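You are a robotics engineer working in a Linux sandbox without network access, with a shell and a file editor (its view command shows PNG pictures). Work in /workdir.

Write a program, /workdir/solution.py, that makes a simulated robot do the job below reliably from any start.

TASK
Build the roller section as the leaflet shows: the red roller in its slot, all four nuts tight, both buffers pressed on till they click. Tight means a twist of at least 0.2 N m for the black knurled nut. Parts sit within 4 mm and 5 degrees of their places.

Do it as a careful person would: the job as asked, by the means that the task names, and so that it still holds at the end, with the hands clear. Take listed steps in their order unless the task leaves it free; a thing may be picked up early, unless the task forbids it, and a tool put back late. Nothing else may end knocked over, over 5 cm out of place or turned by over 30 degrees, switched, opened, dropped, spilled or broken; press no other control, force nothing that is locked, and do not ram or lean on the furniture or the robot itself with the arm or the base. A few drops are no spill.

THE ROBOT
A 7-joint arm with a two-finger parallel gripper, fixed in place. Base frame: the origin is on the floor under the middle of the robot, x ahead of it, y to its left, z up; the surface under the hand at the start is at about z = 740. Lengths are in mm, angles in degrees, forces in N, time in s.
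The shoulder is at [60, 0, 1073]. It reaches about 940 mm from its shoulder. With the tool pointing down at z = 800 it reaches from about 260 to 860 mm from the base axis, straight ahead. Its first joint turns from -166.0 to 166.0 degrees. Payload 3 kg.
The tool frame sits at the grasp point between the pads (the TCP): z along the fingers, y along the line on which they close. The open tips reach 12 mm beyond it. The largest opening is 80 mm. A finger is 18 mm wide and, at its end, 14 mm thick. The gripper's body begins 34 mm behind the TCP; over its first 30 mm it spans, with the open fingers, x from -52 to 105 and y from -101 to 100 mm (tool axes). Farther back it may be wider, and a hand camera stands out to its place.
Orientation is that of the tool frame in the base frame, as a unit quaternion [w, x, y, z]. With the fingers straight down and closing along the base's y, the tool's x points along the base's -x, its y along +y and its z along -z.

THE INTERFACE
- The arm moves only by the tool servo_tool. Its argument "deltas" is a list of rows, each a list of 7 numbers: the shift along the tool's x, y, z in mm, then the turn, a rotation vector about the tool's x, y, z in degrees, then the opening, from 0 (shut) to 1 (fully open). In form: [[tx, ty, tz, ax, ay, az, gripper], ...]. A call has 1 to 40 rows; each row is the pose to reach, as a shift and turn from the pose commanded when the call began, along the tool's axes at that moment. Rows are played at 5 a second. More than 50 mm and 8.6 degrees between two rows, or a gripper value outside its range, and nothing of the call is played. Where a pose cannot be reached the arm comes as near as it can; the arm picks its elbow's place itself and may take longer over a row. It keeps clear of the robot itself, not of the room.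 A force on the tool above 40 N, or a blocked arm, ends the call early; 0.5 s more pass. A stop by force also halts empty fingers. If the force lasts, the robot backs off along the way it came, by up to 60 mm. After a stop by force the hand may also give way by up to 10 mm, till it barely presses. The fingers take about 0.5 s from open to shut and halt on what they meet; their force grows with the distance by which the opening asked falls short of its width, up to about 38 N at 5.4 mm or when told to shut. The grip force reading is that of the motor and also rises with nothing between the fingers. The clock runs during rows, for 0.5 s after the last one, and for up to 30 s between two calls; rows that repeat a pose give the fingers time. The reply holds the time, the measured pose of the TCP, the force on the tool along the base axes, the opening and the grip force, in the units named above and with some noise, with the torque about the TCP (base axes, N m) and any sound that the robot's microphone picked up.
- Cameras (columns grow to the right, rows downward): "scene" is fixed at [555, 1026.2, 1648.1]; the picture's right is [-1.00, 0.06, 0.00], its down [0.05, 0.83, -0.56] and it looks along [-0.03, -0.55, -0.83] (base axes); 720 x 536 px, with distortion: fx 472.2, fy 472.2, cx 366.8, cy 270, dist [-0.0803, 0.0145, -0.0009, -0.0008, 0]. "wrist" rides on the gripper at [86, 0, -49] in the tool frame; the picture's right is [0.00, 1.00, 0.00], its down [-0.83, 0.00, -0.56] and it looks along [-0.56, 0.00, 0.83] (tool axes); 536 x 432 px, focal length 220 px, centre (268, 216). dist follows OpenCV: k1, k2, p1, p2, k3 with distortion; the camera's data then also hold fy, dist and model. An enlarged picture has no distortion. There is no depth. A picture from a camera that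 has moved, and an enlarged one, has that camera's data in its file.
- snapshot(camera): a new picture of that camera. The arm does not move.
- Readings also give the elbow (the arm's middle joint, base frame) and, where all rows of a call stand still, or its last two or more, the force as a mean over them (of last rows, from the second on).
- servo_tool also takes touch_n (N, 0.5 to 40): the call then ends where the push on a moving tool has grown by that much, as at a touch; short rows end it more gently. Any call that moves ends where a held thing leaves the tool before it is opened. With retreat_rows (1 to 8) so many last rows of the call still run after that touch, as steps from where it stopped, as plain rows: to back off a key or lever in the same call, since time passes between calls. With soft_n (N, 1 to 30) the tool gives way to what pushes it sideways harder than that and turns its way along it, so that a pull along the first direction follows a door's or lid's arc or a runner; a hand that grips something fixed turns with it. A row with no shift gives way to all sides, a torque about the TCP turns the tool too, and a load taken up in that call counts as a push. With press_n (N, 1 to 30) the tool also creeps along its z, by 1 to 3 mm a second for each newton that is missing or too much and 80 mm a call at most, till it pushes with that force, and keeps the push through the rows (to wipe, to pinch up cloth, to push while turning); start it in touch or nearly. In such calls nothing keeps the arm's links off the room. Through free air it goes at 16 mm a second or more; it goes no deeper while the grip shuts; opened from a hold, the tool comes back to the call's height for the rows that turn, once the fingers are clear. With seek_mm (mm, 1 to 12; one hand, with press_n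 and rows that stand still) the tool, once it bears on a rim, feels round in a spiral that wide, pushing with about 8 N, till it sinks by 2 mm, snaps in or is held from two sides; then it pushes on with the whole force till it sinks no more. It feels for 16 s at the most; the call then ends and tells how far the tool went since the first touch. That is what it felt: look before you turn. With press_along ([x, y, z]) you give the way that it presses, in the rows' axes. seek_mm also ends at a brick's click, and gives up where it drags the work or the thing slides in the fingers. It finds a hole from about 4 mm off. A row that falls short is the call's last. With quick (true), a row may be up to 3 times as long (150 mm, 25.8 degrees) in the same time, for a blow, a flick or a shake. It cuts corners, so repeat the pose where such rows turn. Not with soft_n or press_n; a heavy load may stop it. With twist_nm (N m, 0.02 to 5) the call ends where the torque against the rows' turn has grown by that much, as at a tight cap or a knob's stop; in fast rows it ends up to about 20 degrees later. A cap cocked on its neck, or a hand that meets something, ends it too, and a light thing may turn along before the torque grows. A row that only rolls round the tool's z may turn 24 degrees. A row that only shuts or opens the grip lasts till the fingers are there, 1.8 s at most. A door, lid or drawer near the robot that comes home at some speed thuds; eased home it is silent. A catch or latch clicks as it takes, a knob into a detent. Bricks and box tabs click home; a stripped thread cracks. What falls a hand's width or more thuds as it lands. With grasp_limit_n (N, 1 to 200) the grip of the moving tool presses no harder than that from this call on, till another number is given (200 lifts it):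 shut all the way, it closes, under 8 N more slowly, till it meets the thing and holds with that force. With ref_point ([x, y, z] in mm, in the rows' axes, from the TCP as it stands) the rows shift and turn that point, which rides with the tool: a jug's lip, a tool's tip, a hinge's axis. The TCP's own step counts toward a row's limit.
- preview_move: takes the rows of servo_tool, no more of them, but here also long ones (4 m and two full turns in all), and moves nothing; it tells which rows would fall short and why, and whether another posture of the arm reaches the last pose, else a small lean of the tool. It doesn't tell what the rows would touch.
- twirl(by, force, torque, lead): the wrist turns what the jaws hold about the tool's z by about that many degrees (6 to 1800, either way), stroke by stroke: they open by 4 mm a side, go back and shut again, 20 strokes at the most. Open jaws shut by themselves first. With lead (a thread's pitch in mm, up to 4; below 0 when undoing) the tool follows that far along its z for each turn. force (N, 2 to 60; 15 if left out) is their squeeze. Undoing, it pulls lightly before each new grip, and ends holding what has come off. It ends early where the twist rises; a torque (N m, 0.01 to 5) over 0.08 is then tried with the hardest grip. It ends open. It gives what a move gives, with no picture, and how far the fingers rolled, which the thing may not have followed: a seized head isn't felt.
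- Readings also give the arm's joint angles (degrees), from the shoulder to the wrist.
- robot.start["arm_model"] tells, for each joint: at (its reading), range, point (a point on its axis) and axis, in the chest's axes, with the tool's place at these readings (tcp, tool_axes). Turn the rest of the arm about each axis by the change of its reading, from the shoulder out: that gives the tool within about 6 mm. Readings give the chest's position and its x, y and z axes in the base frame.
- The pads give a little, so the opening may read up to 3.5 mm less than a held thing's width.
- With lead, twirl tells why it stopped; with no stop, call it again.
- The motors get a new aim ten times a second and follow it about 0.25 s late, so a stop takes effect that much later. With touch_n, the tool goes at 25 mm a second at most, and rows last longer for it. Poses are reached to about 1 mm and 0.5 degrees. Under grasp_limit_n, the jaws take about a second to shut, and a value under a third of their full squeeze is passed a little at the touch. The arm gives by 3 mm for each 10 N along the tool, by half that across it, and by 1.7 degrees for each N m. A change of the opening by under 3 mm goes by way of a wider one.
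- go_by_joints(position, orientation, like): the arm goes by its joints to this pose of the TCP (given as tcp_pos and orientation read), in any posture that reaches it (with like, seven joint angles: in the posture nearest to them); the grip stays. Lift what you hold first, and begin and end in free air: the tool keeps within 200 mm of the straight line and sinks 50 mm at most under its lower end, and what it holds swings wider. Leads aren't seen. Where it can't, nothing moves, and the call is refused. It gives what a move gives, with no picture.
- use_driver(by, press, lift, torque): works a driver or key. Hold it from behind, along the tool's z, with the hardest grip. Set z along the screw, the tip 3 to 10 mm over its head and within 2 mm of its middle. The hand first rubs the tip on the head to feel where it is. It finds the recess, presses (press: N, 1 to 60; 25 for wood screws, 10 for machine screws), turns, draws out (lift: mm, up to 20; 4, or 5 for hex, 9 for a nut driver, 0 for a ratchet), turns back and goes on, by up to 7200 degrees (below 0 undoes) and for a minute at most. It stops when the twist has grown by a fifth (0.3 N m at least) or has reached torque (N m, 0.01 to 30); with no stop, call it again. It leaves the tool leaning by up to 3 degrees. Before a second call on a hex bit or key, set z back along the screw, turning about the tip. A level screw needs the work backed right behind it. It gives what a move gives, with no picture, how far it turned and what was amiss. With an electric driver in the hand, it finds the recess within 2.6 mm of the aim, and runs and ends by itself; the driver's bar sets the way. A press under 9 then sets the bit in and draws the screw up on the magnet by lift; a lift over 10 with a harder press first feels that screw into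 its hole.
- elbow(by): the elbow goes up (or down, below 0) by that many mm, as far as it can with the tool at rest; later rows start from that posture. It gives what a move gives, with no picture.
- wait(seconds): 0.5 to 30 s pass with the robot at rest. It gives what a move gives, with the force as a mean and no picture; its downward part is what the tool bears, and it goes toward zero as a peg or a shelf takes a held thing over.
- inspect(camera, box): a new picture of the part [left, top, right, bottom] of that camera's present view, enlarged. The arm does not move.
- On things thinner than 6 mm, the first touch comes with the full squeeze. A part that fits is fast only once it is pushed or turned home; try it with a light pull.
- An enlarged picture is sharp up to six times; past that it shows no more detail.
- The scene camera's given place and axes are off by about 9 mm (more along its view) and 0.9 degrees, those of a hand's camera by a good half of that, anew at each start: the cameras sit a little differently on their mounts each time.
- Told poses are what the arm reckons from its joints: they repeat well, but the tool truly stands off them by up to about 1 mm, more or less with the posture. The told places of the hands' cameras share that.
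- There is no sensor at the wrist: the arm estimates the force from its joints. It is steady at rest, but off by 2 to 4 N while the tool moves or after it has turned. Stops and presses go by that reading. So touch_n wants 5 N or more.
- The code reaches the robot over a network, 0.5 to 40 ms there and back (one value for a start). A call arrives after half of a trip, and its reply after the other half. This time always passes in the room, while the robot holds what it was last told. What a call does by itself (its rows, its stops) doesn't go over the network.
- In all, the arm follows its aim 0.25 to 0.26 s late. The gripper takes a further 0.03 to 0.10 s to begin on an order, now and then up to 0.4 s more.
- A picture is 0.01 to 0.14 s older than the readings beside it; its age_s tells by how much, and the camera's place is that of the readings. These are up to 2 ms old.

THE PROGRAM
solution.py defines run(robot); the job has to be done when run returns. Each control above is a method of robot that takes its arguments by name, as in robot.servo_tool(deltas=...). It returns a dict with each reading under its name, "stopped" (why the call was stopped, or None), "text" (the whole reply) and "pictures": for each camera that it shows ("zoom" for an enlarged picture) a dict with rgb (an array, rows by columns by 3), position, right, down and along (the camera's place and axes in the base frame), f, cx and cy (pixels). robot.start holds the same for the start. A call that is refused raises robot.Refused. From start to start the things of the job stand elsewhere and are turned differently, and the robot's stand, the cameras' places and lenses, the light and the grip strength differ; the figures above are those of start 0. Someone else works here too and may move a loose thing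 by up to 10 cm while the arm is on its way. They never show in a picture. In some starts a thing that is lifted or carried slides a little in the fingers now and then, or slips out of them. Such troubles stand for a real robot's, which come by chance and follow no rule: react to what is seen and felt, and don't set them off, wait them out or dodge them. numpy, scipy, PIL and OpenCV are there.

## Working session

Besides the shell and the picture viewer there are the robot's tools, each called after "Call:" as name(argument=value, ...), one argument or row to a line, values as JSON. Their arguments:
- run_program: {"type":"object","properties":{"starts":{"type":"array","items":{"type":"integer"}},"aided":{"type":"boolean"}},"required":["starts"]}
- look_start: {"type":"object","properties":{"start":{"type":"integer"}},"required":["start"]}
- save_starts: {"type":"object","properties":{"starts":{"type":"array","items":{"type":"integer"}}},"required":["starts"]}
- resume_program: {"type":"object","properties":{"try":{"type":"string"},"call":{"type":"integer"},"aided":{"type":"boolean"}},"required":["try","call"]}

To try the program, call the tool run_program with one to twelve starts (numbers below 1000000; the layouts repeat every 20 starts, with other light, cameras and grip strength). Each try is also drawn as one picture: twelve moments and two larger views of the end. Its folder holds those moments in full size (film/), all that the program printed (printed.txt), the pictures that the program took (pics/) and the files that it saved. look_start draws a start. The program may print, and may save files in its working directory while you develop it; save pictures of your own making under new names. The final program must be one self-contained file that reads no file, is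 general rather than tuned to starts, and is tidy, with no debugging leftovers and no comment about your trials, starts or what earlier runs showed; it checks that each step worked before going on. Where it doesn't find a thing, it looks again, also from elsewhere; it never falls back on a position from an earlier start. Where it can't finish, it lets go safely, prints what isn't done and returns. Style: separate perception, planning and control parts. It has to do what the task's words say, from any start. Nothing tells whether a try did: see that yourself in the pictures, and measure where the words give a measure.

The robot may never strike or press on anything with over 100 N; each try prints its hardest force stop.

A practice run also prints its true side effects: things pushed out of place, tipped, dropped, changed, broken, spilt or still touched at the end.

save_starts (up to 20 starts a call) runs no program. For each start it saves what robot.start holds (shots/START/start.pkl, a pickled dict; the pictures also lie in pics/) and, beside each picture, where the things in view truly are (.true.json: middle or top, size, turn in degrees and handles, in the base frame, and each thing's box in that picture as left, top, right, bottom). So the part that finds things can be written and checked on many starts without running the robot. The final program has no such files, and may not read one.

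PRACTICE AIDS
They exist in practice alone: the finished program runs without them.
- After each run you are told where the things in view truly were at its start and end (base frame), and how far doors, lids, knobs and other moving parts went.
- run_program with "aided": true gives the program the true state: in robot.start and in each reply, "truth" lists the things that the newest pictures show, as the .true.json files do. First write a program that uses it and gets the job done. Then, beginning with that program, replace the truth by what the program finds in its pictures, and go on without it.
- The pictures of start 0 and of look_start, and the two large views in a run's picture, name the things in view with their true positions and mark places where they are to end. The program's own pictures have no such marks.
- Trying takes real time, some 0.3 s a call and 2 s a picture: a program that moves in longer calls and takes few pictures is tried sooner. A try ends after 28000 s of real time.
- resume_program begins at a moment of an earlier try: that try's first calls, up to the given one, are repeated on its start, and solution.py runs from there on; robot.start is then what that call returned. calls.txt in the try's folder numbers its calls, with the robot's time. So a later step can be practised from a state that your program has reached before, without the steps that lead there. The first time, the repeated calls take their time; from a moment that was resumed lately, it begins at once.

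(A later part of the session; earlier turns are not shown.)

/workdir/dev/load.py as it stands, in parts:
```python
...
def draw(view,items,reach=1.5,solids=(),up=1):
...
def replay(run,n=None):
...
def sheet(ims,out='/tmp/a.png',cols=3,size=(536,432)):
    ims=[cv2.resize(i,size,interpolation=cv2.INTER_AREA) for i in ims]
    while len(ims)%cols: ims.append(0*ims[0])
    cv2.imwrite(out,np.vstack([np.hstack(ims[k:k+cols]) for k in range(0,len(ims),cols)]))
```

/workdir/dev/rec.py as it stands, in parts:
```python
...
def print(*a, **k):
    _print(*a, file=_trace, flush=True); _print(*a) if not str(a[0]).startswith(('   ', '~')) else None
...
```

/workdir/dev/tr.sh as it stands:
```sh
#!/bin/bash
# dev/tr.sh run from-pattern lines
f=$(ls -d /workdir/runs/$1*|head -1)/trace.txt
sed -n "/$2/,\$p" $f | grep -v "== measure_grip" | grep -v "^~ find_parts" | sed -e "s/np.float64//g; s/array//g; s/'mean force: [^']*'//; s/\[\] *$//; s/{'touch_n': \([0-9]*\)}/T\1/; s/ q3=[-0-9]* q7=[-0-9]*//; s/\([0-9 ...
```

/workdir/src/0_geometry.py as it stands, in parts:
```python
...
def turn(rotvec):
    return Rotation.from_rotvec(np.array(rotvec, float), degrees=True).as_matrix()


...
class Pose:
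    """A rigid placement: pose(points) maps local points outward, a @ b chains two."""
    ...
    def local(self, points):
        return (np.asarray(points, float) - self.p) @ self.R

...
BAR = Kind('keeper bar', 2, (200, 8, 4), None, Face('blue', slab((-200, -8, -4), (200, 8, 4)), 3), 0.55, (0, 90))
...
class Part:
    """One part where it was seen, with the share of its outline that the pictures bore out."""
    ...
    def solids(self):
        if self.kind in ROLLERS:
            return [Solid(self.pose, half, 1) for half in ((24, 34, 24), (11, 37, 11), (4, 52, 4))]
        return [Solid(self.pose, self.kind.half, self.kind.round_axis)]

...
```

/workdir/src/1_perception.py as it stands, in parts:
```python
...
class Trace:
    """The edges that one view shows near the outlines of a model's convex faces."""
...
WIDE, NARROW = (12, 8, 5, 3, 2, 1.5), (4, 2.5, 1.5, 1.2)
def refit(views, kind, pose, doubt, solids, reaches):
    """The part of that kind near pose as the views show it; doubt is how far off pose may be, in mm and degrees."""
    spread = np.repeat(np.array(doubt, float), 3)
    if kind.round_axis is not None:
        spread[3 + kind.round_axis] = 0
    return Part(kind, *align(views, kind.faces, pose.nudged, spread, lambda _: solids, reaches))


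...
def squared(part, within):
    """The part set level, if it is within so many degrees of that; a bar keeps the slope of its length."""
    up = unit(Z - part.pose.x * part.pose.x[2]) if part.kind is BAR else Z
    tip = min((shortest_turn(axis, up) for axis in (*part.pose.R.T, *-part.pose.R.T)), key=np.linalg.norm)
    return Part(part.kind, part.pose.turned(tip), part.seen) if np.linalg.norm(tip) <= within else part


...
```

```bash
cd /workdir; dev/tr.sh 017_start0 "state 143" 110 210
```

```text
~ state 143
~ == fetch bar 1 real 195
~ plan_pick tool [404.99 435.71 767.51] yaw/lean ((315.05), ([ 4.15, -4.33, 0. ])) open 32 w 16 (0.2s)
 #144 servo n=8 p=[556.6, 399.4, 872.3] F=[-1.3, 1.0, 0.1] M=-0.08 w=80.0 t=212.7 
 #148 servo n=7 p=[492.3, 336.0, 872.8] F=[-0.7, 0.0, -2.1] M=-0.09 w=80.0 t=214.8 
~ measure keeper bar [430.36 415.58 758.95] x[-0.71 0.71 -0. ] z[-0. 0. 1.] seen 0.98 (0.2s)
~ plan_pick tool [406.97 437.49 768.8 ] yaw/lean ((315.00), ([ 4.12, -4.36, 0. ])) open 32 w 16 (0.1s)
 #152 servo n=7 p=[401.4, 432.1, 838.0] F=[-0.7, -1.2, 0.2] M=-0.04 w=80.0 t=217.3 
 #153 servo n=6 T10 p=[405.0, 435.1, 792.6] F=[-1.1, 0.8, 1.6] M=0.04 w=31.9 t=220.0 
~ last look [-0.05 0.01 -0.02]
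 #155 servo n=10 T7 p=[407.4, 437.2, 769.0] F=[0.7, -0.8, -2.0] M=0.0 w=31.9 t=222.6 
 #156 servo n=3 p=[407.4, 437.3, 769.2] F=[1.0, -0.5, -1.5] M=0.03 w=15.4 t=224.0 
 #157 servo n=6 p=[407.2, 437.5, 794.0] F=[0.2, 0.0, -4.1] M=-0.28 w=15.4 t=225.7 
 #158 servo n=6 p=[407.3, 437.8, 854.1] F=[0.4, 0.9, -6.0] M=-0.11 w=15.4 t=227.4 
~ == place bar 1 real 209
 #159 servo n=10 p=[568.5, 493.4, 861.7] F=[-1.2, -0.6, -2.0] M=-0.21 w=15.4 t=230.1 
 #160 servo n=7 p=[568.2, 492.6, 826.8] F=[1.3, -1.1, -2.5] M=-0.06 w=15.4 t=232.0 
~ measure_grip (([31.3 , 0.01, 12.38]), ([ 0.15, 3.03, -0.11]), 'part', ([590.58, 470.42, 814.49]))
 #165 servo n=3 p=[568.0, 493.1, 828.2] F=[1.1, 0.2, -4.8] M=-0.2 w=15.4 t=233.4 
~ measure_grip (([31.65, 0.02, 12.74]), ([ 0.43, 3. , -0.11]), 'part', ([590.73, 470.18, 817.38]))
 #170 servo n=3 p=[568.0, 493.0, 828.1] F=[1.1, 0.2, -4.9] M=-0.19 w=15.4 t=234.8 
 #171 servo n=12 T7 p=[568.0, 493.4, 812.0] F=[-0.8, -0.6, 0.6] M=0.14 w=15.4 t=237.8 
~ measure_grip (([31.2 , 0.03, 12.81]), ([ 0.59, 3.01, -0.12]), 'part', ([590.91, 470.61, 801. ]))
 #176 servo n=5 T7 p=[568.8, 493.1, 810.9] F=[-1.2, -0.6, -1.6] M=0.03 w=15.4 t=239.5 
 #177 servo n=7 T7 p=[569.4, 493.1, 807.8] F=[0.6, 0.2, 0.0] M=-0.2 w=15.4 t=241.7 
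 #178 servo n=3 p=[569.1, 493.1, 807.1] F=[0.0, 0.4, 0.4] M=-0.14 w=25.3 t=242.8 
 #179 servo n=10 p=[568.6, 493.1, 867.0] F=[0.2, -0.3, -1.3] M=-0.33 w=25.3 t=245.3 
~ locate keeper bar (([-1.03, -0.37, 4.3 ]), ([ 5.39, 0.96, -0.05]), (0.99))
bar 1: bar 1 is not in its place
~ == recover real 231
 #184 servo n=2 T25 p=[568.5, 493.2, 870.2] F=[-1.1, -0.4, -1.0] M=0.07 w=25.3 t=246.5 
~ state 184
~ == fetch bar 1 real 231
~ == survey real 231
 #185 servo n=19 p=[566.2, 444.8, 1079.7] F=[-1.1, 1.5, 0.7] M=0.29 w=25.3 t=250.9 
 #187 servo n=10 p=[765.4, 274.0, 1079.8] F=[-1.2, 1.5, 0.8] M=0.07 w=25.3 t=253.5 
 #189 servo n=17 p=[315.9, 610.5, 1080.7] F=[0.2, -0.3, 1.7] M=0.19 w=25.3 t=257.6 
~ find_leaflet (([364.66, 336.43, 743.12]), (134.44)) (2.0s)
~ keeper bar [385.67 374.8 756.1 ] x[ 0.67 -0.74 0.01] z[-0.05 -0.04 1. ] seen 0.84
~ keeper bar [591.62 470.36 796.37] x[-0.71 0.71 -0.02] z[-0.01 0.02 1. ] seen 0.98 (5.2s)
~ nut [313.15 651.75 753.09] x[-0.7 0.7 -0.11] z[-0.11 0.05 0.99] seen 1.00
~ nut [343.15 710.65 753.05] x[-0.7 0.7 -0.13] z[-0.1 0.09 0.99] seen 1.00
~ nut [383.03 670.97 753.45] x[-0.7 0.7 -0.15] z[-0.14 0.07 0.99] seen 0.99
~ nut [342.88 612.18 753.38] x[-0.7 0.71 -0.07] z[-0.08 0.01 1. ] seen 0.80 (1.3s)
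~ buffer [285.95 739.38 767.32] x[-0.71 0.71 0. ] z[0.01 0. 1. ] seen 0.99
~ buffer [260.24 706.07 767.19] x[-0.71 0.71 -0.02] z[-0.01 0.01 1. ] seen 0.98 (1.2s)
~ plan_pick tool [568.89 493.11 805.82] yaw/lean ((314.97), ([-0.69, -0.69, 0. ])) open 32 w 16 (0.1s)
 #192 servo n=21 p=[678.4, 427.6, 910.7] F=[0.0, 1.3, 1.7] M=0.31 w=79.8 t=272.4 
 #196 servo n=3 p=[655.4, 392.1, 911.7] F=[0.3, 1.7, 0.3] M=0.34 w=79.8 t=273.7 
~ measure keeper bar [591.75 470.16 797.26] x[-0.71 0.71 -0.02] z[-0.01 0.01 1. ] seen 0.94 (0.2s)
~ plan_pick tool [569. 492.93 806.64] yaw/lean ((314.97), ([-0.78, -0.78, 0. ])) open 32 w 16 (0.1s)
 #200 servo n=7 p=[568.4, 493.9, 876.9] F=[0.2, 0.7, -0.3] M=0.24 w=79.8 t=276.1 
 #201 servo n=6 T10 p=[568.8, 493.6, 830.5] F=[-0.5, 0.7, 2.6] M=0.25 w=32.3 t=278.8 
~ last look [ 0. 0.02 -0.25]
 #203 servo n=10 T7 p=[569.3, 493.3, 806.3] F=[0.0, 0.9, -0.8] M=-0.25 w=32.3 t=281.5 
 #204 servo n=3 p=[569.2, 493.1, 806.0] F=[-0.2, 0.0, -1.2] M=-0.11 w=15.4 t=282.8 
 #205 servo n=6 p=[569.0, 492.7, 831.0] F=[-0.6, -0.3, -3.4] M=-0.27 w=15.4 t=284.6 
 #206 servo n=7 p=[569.0, 492.2, 890.8] F=[0.0, -0.2, -3.8] M=-0.3 w=15.4 t=286.5 
~ == place bar 1 real 262
 #207 servo n=3 p=[568.7, 493.2, 862.0] F=[-0.2, -1.3, -2.0] M=-0.2 w=15.4 t=287.7 
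 #208 servo n=7 p=[568.6, 492.5, 827.2] F=[-1.0, -1.4, -2.2] M=-0.13 w=15.4 t=289.6 
~ measure_grip (([31.54, 0.07, 10.13]), ([-0.23, 0.08, -0.21]), 'part', ([591.02, 470.17, 817.43]))
 #213 servo n=3 p=[568.6, 492.5, 826.7] F=[-1.2, -1.7, -2.5] M=-0.2 w=15.4 t=291.1 
 #214 servo n=11 T7 p=[568.3, 492.6, 811.8] F=[1.2, 0.6, 0.0] M=0.19 w=15.4 t=293.8 
~ measure_grip (([31.98, 0.09, 11.15]), ([-0.05, 0.16, -0.2 ]), 'part', ([591.08, 469.96, 800.75]))
 #219 servo n=5 T7 p=[569.2, 492.4, 810.5] F=[-0.7, -0.6, -1.8] M=-0.31 w=15.4 t=295.6 
 #220 servo n=8 T7 p=[568.9, 492.5, 806.5] F=[-0.1, -0.1, -0.6] M=0.01 w=15.4 t=297.7 
 #221 servo n=3 p=[569.0, 492.5, 806.5] F=[1.3, -0.2, -0.7] M=0.03 w=25.3 t=299.1 
 #222 servo n=10 p=[568.9, 492.3, 866.3] F=[0.6, 0.4, -2.3] M=-0.1 w=25.3 t=301.6 
~ locate keeper bar (([-1.26, -0.45, 4.43]), ([ 6.05, 0.92, -0.08]), (1.0))
bar 1: bar 1 is not in its place
~ == recover real 276
 #227 servo n=2 T25 p=[568.8, 492.4, 869.9] F=[-0.1, 0.5, -0.5] M=-0.09 w=25.3 t=302.8 
~ state 227
~ == fetch bar 1 real 277
~ == survey real 277
 #228 servo n=25 p=[632.5, 237.2, 1079.8] F=[-0.2, -1.5, 1.8] M=-0.43 w=25.3 t=308.4 
 #230 servo n=15 p=[263.2, 550.5, 1080.0] F=[0.2, 0.0, 2.1] M=-0.16 w=25.3 t=312.0 
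 #232 servo n=10 p=[417.9, 367.0, 1079.9] F=[0.2, -0.7, 1.3] M=-0.18 w=25.3 t=314.6 
~ find_leaflet (([365.77, 336.2 , 740.59]), (134.48)) (1.5s)
~ keeper bar [387.04 375.51 758.83] x[ 0.67 -0.75 0. ] z[-0.04 -0.04 1. ] seen 0.93
~ keeper bar [600.91 475.27 782.52] x[-0.71 0.71 -0.02] z[0.03 0.05 1. ] seen 0.76 (1.8s)
~ nut [313.36 651.76 753.23] x[-0.71 0.7 -0.06] z[0.03 0.11 0.99] seen 1.00
~ nut [383.06 670.99 753.26] x[-0.71 0.7 -0.07] z[0.03 0.13 0.99] seen 1.00
~ nut [343.3 710.61 753.1 ] x[-0.71 0.7 -0.1 ] z[-0.01 0.13 0.99] seen 1.00
~ nut [343.09 612.1 753.41] x[-0.7 0.7 -0.12] z[-0.03 0.14 0.99] seen 0.98 (1.7s)
~ buffer [286.09 739.88 766.75] x[-0.71 0.71 -0.03] z[-0.02 0.02 1. ] seen 0.99
~ buffer [260.66 706.59 766.54] x[-0.71 0.71 0.01] z[ 0. -0.01 1. ] seen 0.98 (1.3s)
~ plan_pick None (0.3s)
~ plan_pick None (0.2s)
 #235 servo n=22 p=[687.3, 432.4, 897.8] F=[0.2, -1.6, 1.5] M=0.1 w=79.6 t=326.2 
 #239 servo n=3 p=[664.5, 397.2, 897.4] F=[-0.1, 1.1, 1.2] M=-0.1 w=79.6 t=327.5 
~ measure keeper bar [591.69 469.59 796.72] x[-0.71 0.71 -0.02] z[-0.01 0.01 1. ] seen 0.97 (0.4s)
~ plan_pick tool [568.94 492.36 806.11] yaw/lean ((314.99), ([-0.77, -0.77, 0. ])) open 32 w 16 (0.1s)
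 #243 servo n=8 p=[568.0, 493.2, 876.0] F=[-0.6, -0.1, 1.5] M=0.19 w=79.6 t=330.2 
 #244 servo n=6 T10 p=[569.0, 492.1, 830.2] F=[0.6, 0.5, 0.5] M=-0.01 w=32.1 t=332.8 
~ last look [ 0.13 0.19 -0.92]
 #246 servo n=10 T7 p=[569.4, 492.7, 805.3] F=[-0.5, -0.2, -0.2] M=-0.16 w=32.1 t=335.5 
 #247 servo n=3 p=[569.3, 492.6, 805.2] F=[-1.1, -0.8, -0.7] M=-0.16 w=15.4 t=336.9 
 #248 servo n=6 p=[569.3, 492.6, 830.7] F=[0.0, -0.8, -3.1] M=-0.23 w=15.4 t=338.6 
 #249 servo n=7 p=[568.9, 492.6, 890.3] F=[-0.9, -0.4, -2.4] M=-0.08 w=15.4 t=340.5 
~ == place bar 1 real 305
 #250 servo n=3 p=[568.2, 492.8, 861.5] F=[-0.4, -1.4, -2.2] M=-0.24 w=15.4 t=341.8 
 #251 servo n=7 p=[568.0, 492.7, 826.6] F=[-0.9, -1.1, -1.1] M=-0.11 w=15.4 t=343.7 
~ measure_grip (([31.41, -0.05, 9.38]), ([-0.41, 0.18, -0.04]), 'part', ([590.46, 470.79, 817.34]))
 #256 servo n=3 p=[568.8, 491.9, 826.3] F=[-0.9, -0.6, -1.5] M=-0.19 w=15.4 t=345.1 
~ measure_grip (([31.4 , -0.04, 9.5 ]), ([-0.65, 0.17, -0.04]), 'part', ([591.32, 469.91, 817.23]))
 #261 servo n=3 p=[568.7, 491.9, 826.2] F=[-0.8, -0.5, -1.5] M=-0.18 w=15.4 t=346.5 
 #262 servo n=11 T7 p=[568.5, 492.3, 810.4] F=[-0.2, -0.4, -1.3] M=0.4 w=15.4 t=349.3 
~ measure_grip (([31.69, -0.04, 9.85]), ([-0.66, 0.14, -0.03]), 'part', ([590.99, 470. , 800.8 ]))
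```

View /workdir/runs/017_start0/film.png

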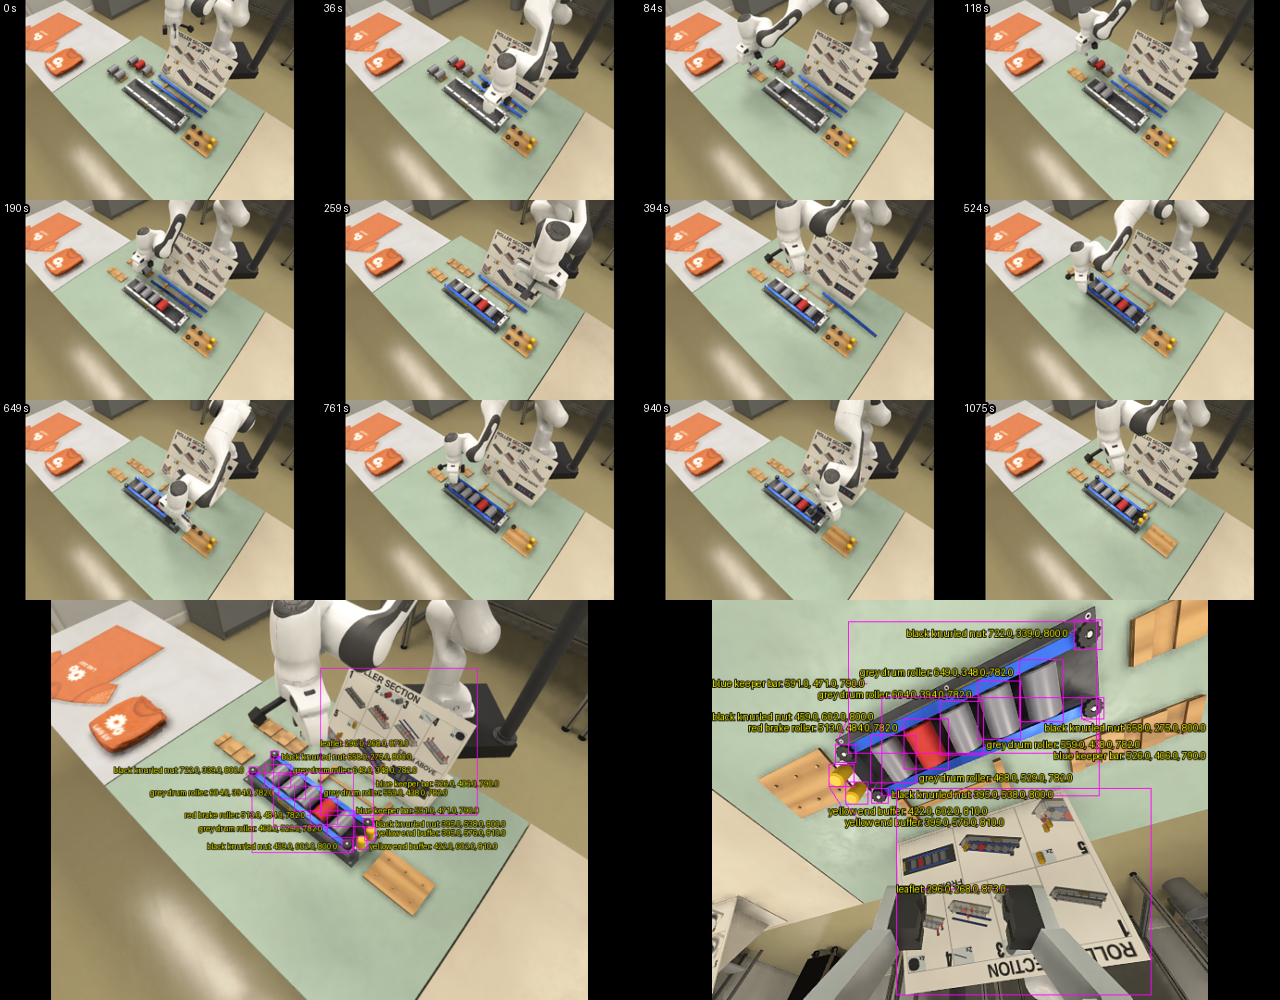

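```bash
cd /workdir/dev; cat > /tmp/v.py <<'E'
from load import *
import sys
st,D,log=replay(sys.argv[1],int(sys.argv[2]))
ks=[int(a) for a in sys.argv[3:]]
sheet([np.clip(D[k].rgb[...,::-1],0,255).astype(np.uint8) for k in ks if k in D],cols=3 if len(ks)>4 else 2, size=(536,432) if len(ks)>4 else (720,560))
print([ (k,D[k].camera.name) for k in ks if k in D])
E
cp /tmp/v.py v.py; python3 v.py 017_start0 184 180 181 182 183 193 194 195 197 198 199
```

```text
[(180, 'wrist'), (181, 'wrist'), (182, 'scene'), (183, 'scene'), (193, 'wrist'), (194, 'wrist'), (195, 'wrist'), (197, 'wrist'), (198, 'wrist'), (199, 'wrist')]
```

View /tmp/a.png

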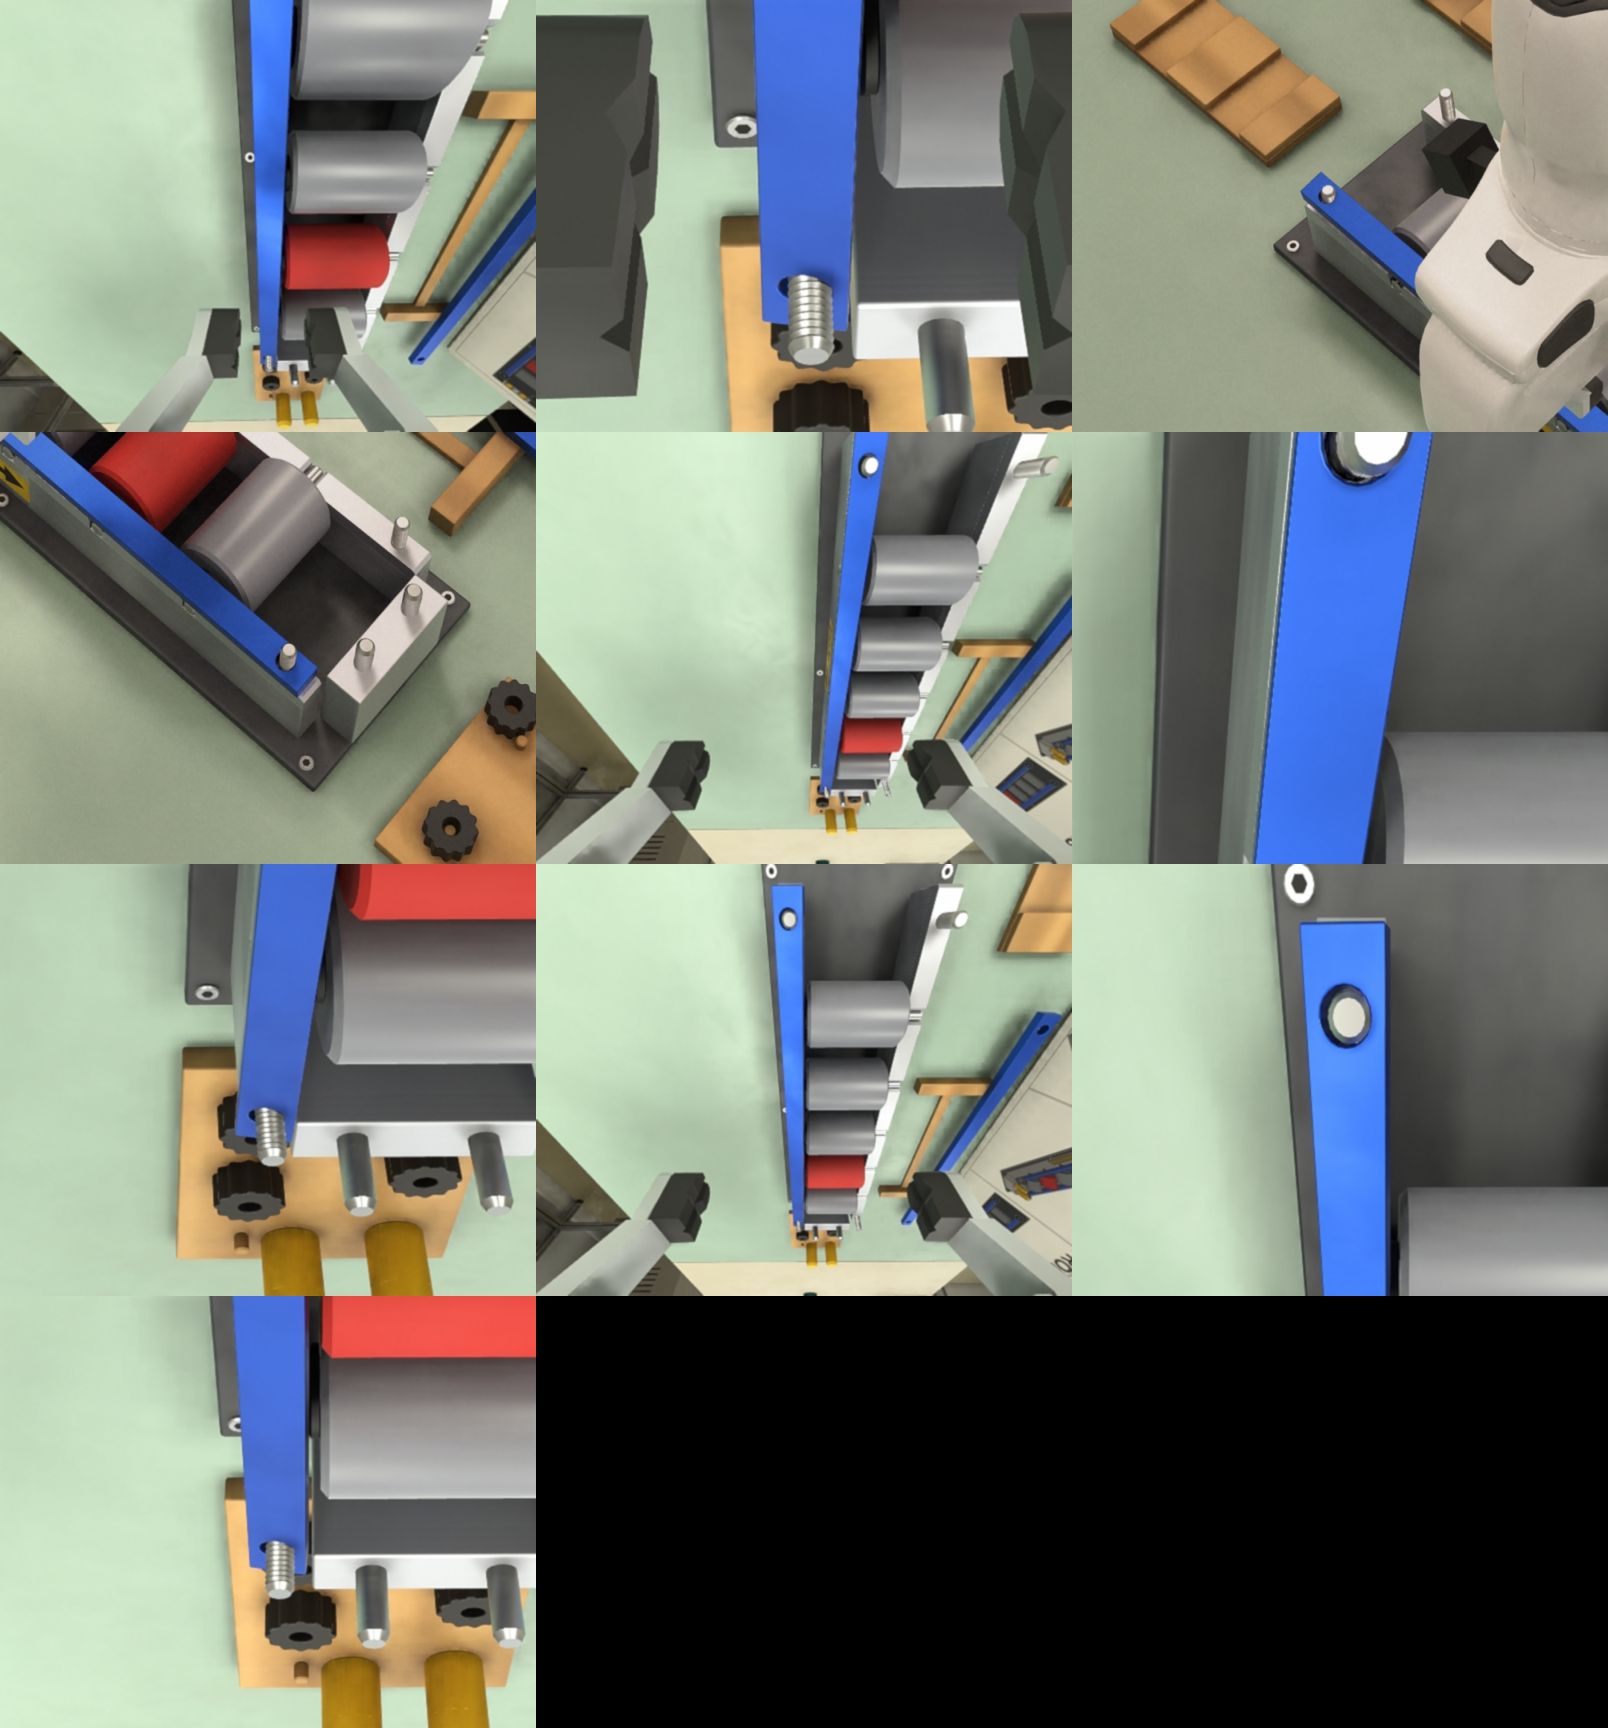

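```bash
cd /workdir; dev/tr.sh 017_start13 "state 145" 48 210; echo; dev/tr.sh 017_start15 "state 185" 75 210
```

```text
~ state 145
~ == fetch bar 1 real 192
~ plan_pick tool [394.35 429.98 765.1 ] yaw/lean ((317.32), ([ 4.18, -4.31, 0. ])) open 32 w 16 (0.1s)
 #146 servo n=8 p=[548.1, 397.7, 870.3] F=[0.9, -1.0, -0.9] M=-0.06 w=79.9 t=211.1 
 #150 servo n=6 p=[484.7, 333.7, 871.0] F=[1.5, 0.0, -1.5] M=-0.08 w=79.9 t=212.9 
~ measure keeper bar [418.94 411.85 761.59] x[-0.73 0.68 -0. ] z[ 0.66 0.71 -0.25] seen 0.97 (0.2s)
~ plan_pick None (0.0s)
~ == pull_clear real 197
~ plan_pick None (0.3s)
~ plan_pick None (0.3s)
~ plan_pick None (0.2s)
~ plan_pick None (0.2s)
~ plan_pick None (0.2s)
~ plan_pick None (0.3s)
~ plan_pick None (0.3s)
~ plan_pick None (0.2s)
~ plan_pick None (0.2s)
~ plan_pick None (0.2s)
~ plan_pick None (0.2s)
~ plan_pick None (0.2s)
~ plan_pick None (0.2s)
~ plan_pick tool [296.26 525.16 753.98] yaw/lean ((317.09), ([ 2.2 , -2.04, 0. ])) open 25 w 16 (0.1s)
~ plan_pull ('tool [281.43 541.54 772.27] yaw/lean ((317.08), ([-5.36, 4.89, 0. ])) open 24 w 8', [([281.43, 541.54, 774.27]), ([171.56, 643.66, 774.27]), ([171.56, 643.66, 794.27]), ([165.81, 637.46, 791.79])]
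 #154 servo n=11 p=[287.6, 548.3, 841.7] F=[1.1, -0.6, -1.1] M=0.07 w=79.9 t=219.1 
 #155 servo n=6 T10 p=[283.3, 543.9, 796.3] F=[-1.5, -0.5, -1.8] M=-0.12 w=23.7 t=221.8 
~ last look [-0.12 0.13 -0.13]
 #157 servo n=10 T7 p=[281.0, 542.1, 772.7] F=[1.0, 0.2, 2.0] M=0.05 w=23.7 t=224.4 
 #158 servo n=3 p=[281.1, 542.2, 773.2] F=[2.3, 1.3, 3.3] M=0.01 w=15.5 t=225.7 
 #159 servo n=3 p=[281.1, 542.3, 772.2] F=[0.2, 0.5, 2.5] M=0.05 w=23.7 t=227.0 
 #160 servo n=7 p=[287.6, 548.0, 841.9] F=[-0.5, -0.4, 1.3] M=-0.09 w=23.7 t=228.9 
bar 1: the keeper bar is not where it was
~ == recover real 208
 #161 servo n=6 T25 p=[287.6, 547.6, 869.4] F=[1.9, 1.2, 1.2] M=-0.02 w=23.7 t=231.0 
~ state 161
~ == fetch bar 1 real 210
~ == survey real 210
 #162 servo n=19 p=[566.8, 444.7, 1078.5] F=[0.1, -0.4, 0.8] M=0.05 w=23.7 t=235.4 
 #164 servo n=10 p=[764.6, 274.6, 1081.9] F=[0.6, -0.1, -0.8] M=0.11 w=23.7 t=237.9 
 #166 servo n=17 p=[317.2, 611.5, 1078.5] F=[0.3, 0.3, 1.6] M=0.22 w=23.7 t=241.9 
~ find_leaflet (([391.17, 297.71, 740.13]), (135.16)) (1.5s)
~ keeper bar [417.97 408.82 755.27] x[-0.73 0.68 -0.01] z[0.24 0.27 0.93] seen 0.97
~ keeper bar [341.36 375.56 744.47] x[ 0.68 -0.73 0.01] z[0.03 0.04 1. ] seen 0.88 (1.8s)
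~ nut [284.3 672.22 754.28] x[-0.7 0.7 -0.16] z[-0.14 0.08 0.99] seen 1.00
~ nut [341.81 693.5 754.12] x[-0.7 0.7 -0.15] z[-0.09 0.13 0.99] seen 0.99
~ nut [380.3 654.13 754.52] x[-0.7 0.7 -0.15] z[-0.1 0.12 0.99] seen 0.89
~ nut [340.63 628.95 753.72] x[-0.71 0.7 -0.08] z[-0.03 0.08 1. ] seen 0.86 (1.3s)
~ buffer [302.8 748.85 768.46] x[-0.71 0.71 0.01] z[ 0. -0.01 1. ] seen 1.00
~ buffer [246.18 713.3 768.02] x[-0.71 0.71 0.03] z[ 0.03 -0.01 1. ] seen 0.99 (1.2s)

~ state 185
~ == fetch bar 2 real 229
~ plan_pick None (0.2s)
 #186 servo n=8 p=[510.3, 359.0, 866.7] F=[-0.5, 2.4, -0.5] M=-0.07 w=79.7 t=243.4 
 #190 servo n=6 p=[446.4, 295.5, 866.7] F=[-2.2, 2.8, -1.9] M=-0.02 w=79.7 t=245.3 
~ measure keeper bar [378.32 368.37 754.3 ] x[-0.76 0.65 -0.04] z[-0.03 0.03 1. ] seen 0.98 (0.3s)
~ plan_pick None (0.2s)
~ == pull_clear real 234
~ plan_pick None (0.2s)
~ plan_pick None (0.2s)
~ plan_pick None (0.3s)
~ plan_pick None (0.2s)
~ plan_pick None (0.3s)
~ plan_pick None (0.2s)
~ plan_pick tool [273.75 457.51 762.89] yaw/lean ((319.55), ([-1.63, -1.91, 0. ])) open 32 w 16 (0.1s)
~ plan_pull ('tool [234.36 491.09 754.03] yaw/lean ((319.55), ([-1.63, -1.91, 0. ])) open 32 w 16', [([234.36, 491.09, 756.03]), ([143.04, 568.94, 756.03])]) (1.5s)
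 #194 servo n=11 p=[232.1, 492.4, 822.9] F=[-1.6, 0.2, -0.6] M=-0.1 w=79.7 t=249.7 
 #195 servo n=6 T10 p=[233.3, 490.8, 777.7] F=[-0.3, 1.0, -0.7] M=0.07 w=32.2 t=252.3 
~ last look [-0.06 -0.05 -0.09]
 #197 servo n=10 T7 p=[234.4, 490.8, 753.7] F=[1.4, 1.3, 1.6] M=0.0 w=32.2 t=254.9 
 #198 servo n=3 p=[234.0, 490.3, 753.4] F=[2.1, 1.3, 1.1] M=-0.08 w=15.9 t=256.2 
 #199 servo n=2 T15 p=[234.1, 490.5, 755.1] F=[-0.1, 0.4, -0.4] M=-0.01 w=15.9 t=257.1 
 #200 servo n=28 T15 p=[143.4, 569.0, 755.7] F=[-0.9, -2.3, -1.0] M=0.08 w=15.9 t=263.2 
 #201 servo n=3 p=[143.4, 569.0, 755.8] F=[-0.6, -2.5, -0.1] M=-0.02 w=39.9 t=264.6 
 #202 servo n=7 p=[143.4, 568.6, 825.7] F=[-0.3, -2.9, -0.9] M=0.01 w=39.9 t=266.5 
~ == survey real 248
 #203 servo n=21 p=[566.5, 445.1, 1079.9] F=[-0.5, -1.9, 0.8] M=0.0 w=39.9 t=271.2 
 #205 servo n=10 p=[765.2, 274.8, 1080.1] F=[-3.0, -3.8, 0.2] M=0.08 w=39.9 t=273.8 
 #207 servo n=17 p=[316.2, 611.0, 1080.5] F=[1.0, -1.6, 0.8] M=0.1 w=39.9 t=277.7 
~ find_leaflet (([438.3 , 245.02, 743.25]), (134.53)) (1.7s)
~ keeper bar [309.53 451.09 773.47] x[-0.77 0.64 -0.01] z[0.64 0.76 0.07] seen 0.73 (7.3s)
~ nut [300.75 668.75 755.29] x[-0.71 0.7 -0.08] z[-0.04 0.08 1. ] seen 1.00
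~ nut [342.83 711.04 754.97] x[-0.7 0.7 -0.1] z[-0.08 0.06 0.99] seen 1.00
~ nut [368.65 664.67 755. ] x[-0.7 0.71 -0.07] z[-0.06 0.04 1. ] seen 0.93
~ nut [340.09 629.34 754.73] x[-0.7 0.7 -0.11] z[-0.07 0.08 0.99] seen 0.82 (1.3s)
~ buffer [278.01 706.33 769.17] x[-0.71 0.71 0.03] z[ 0.02 -0.02 1. ] seen 1.00
~ buffer [304.65 749. 769.61] x[-0.71 0.71 0.02] z[ 0.01 -0.01 1. ] seen 1.00 (1.3s)
~ state 209
~ == fetch bar 2 real 267
~ plan_pick None (0.0s)
 #210 servo n=21 p=[443.7, 442.6, 888.1] F=[-1.0, -1.3, 0.2] M=0.12 w=80.0 t=293.9 
 #214 servo n=7 p=[379.2, 380.2, 888.3] F=[-0.8, -2.6, -1.0] M=-0.03 w=80.0 t=296.0 
~ measure keeper bar [288.54 450.26 751.58] x[-0.77 0.64 -0.01] z[0.64 0.77 0. ] seen 0.64 (0.2s)
~ plan_pick None (0.0s)
~ == pull_clear real 274
~ plan_pick tool [252.54 480.48 754. ] yaw/lean ((319.99), ([ 0., -0., 0.])) open 32 w 16 (0.0s)
~ plan_pull ('tool [143.72 571.83 761.04] yaw/lean ((319.99), ([-0.3 , -0.36, 0. ])) open 24 w 8', [([143.72, 571.83, 763.04]), ([120.74, 591.12, 763.04]), ([120.74, 591.12, 789.04]), ([125.3 , 596.52, 786.47])
 #218 servo n=14 p=[143.0, 572.3, 830.8] F=[0.2, -2.9, 0.4] M=0.14 w=80.0 t=299.7 
 #219 servo n=6 T10 p=[144.0, 571.7, 784.9] F=[-0.4, 0.1, -2.4] M=0.02 w=24.1 t=302.4 
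~ last look None
 #221 servo n=3 p=[144.0, 571.8, 785.0] F=[-0.3, -0.3, -2.6] M=0.04 w=24.1 t=303.5 
 #222 servo n=6 p=[143.0, 572.3, 831.2] F=[-1.1, 0.6, -1.9] M=-0.21 w=24.1 t=305.2 
bar 2: the keeper bar is not where it was
~ == recover real 277
 #223 servo n=7 T25 p=[142.8, 572.3, 869.8] F=[1.0, -0.1, 0.3] M=-0.07 w=24.1 t=307.7 
~ state 223
~ == fetch bar 2 real 278
~ == survey real 278
 #224 servo n=25 p=[631.0, 235.6, 1080.9] F=[0.1, -1.0, -2.7] M=0.31 w=24.1 t=313.2 
 #226 servo n=15 p=[263.3, 552.0, 1077.2] F=[-1.0, -0.4, -1.2] M=0.22 w=24.1 t=316.8 
 #228 servo n=10 p=[418.3, 367.0, 1081.1] F=[0.6, -1.9, 0.1] M=0.21 w=24.1 t=319.4 
~ find_leaflet (([439.72, 246.53, 741.06]), (134.40)) (2.0s)
~ keeper bar [286.71 447.8 743.96] x[-0.76 0.65 -0. ] z[0.01 0.02 1. ] seen 0.98 (1.5s)
~ nut [300.59 669.81 753.98] x[-0.7 0.7 -0.12] z[-0.12 0.04 0.99] seen 1.00
~ nut [343.14 712.03 754.33] x[-0.7 0.7 -0.13] z[-0.11 0.08 0.99] seen 1.00
~ nut [368.72 665.82 754. ] x[-0.7 0.7 -0.11] z[-0.05 0.1 0.99] seen 0.96
~ nut [340.25 629.93 754.21] x[-0.7 0.7 -0.1] z[-0.08 0.07 0.99] seen 0.89 (1.3s)
~ buffer [278.19 706.6 768.77] x[-0.71 0.71 0.02] z[ 0. -0.02 1. ] seen 1.00
~ buffer [304.7 749.68 769.03] x[-0.71 0.71 0.02] z[ 0.01 -0.02 1. ] seen 0.99 (1.2s)
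~ plan_pick tool [262.32 468.53 753.92] yaw/lean ((319.63), ([-0.05, -0.06, 0. ])) open 32 w 16 (0.0s)
 #231 servo n=22 p=[420.1, 438.9, 858.8] F=[-0.6, 0.2, 1.8] M=0.12 w=80.0 t=330.7 
 #235 servo n=6 p=[356.0, 376.7, 904.1] F=[0.7, 1.3, 2.3] M=0.2 w=80.0 t=332.5 
~ measure keeper bar [287.17 446.54 745.2 ] x[-0.76 0.65 0. ] z[ 0. -0. 1.] seen 0.99 (0.3s)
~ plan_pick tool [262.82 467.26 755.3 ] yaw/lean ((319.61), ([ 0.12, 0.14, -0. ])) open 32 w 16 (0.0s)
 #239 servo n=10 p=[264.0, 467.2, 825.0] F=[0.8, 0.5, 3.3] M=0.2 w=80.0 t=335.4 
```

```bash
cd /workdir/dev; cat > d1.py <<'E'
from load import *
st,D,log=replay('017_start13',145)
w=st.world
bars=[p for p in w.loose if p.kind is BAR]
for b in bars: print(b.pose.p,b.pose.x,b.pose.z,b.seen)
part=min(bars,key=lambda p:w.leaflet.local(p.pose.p)[1])
V=[D[k] for k in range(146,154) if k in D]
print([v.i for v in V])
sol=w.solids(without=part)
ims=[]
for angle in (0,90):
    s=squared(Part(BAR,part.pose@Pose(R=turn(X*angle))),45)
    f=refit(V,BAR,s.pose,(5,4),sol,WIDE)
    print(angle,s.pose.z,f.pose.p,f.pose.z,f.seen,[ (Trace(v,f.pose,BAR.faces,sol,1.5).shown) for v in V])
    ims+=[draw(v,[(f.pose,BAR.faces)],solids=sol) for v in V]
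sheet(ims,cols=3)
E
python3 d1.py
```

```text
[418.62 409.01 755.34] [-0.73  0.68 -0.01] [0.21 0.23 0.95] 0.976258309591643
[341.72 374.2  743.67] [ 0.68 -0.74  0.  ] [0.03 0.03 1.  ] 0.8343834383438344
[147, 148, 149, 151, 152, 153]
0 [-0.  0.  1.] [420.61 410.7  759.17] [0.01 0.02 1.  ] 0.9353701527614571 [np.int64(275), np.int64(51), np.int64(92), np.int64(283), np.int64(51), np.int64(99)]
90 [ 0.68  0.73 -0.  ] [418.94 411.85 761.59] [ 0.66  0.71 -0.25] 0.9672727272727273 [np.int64(269), np.int64(50), np.int64(90), np.int64(274), np.int64(48), np.int64(94)]
```

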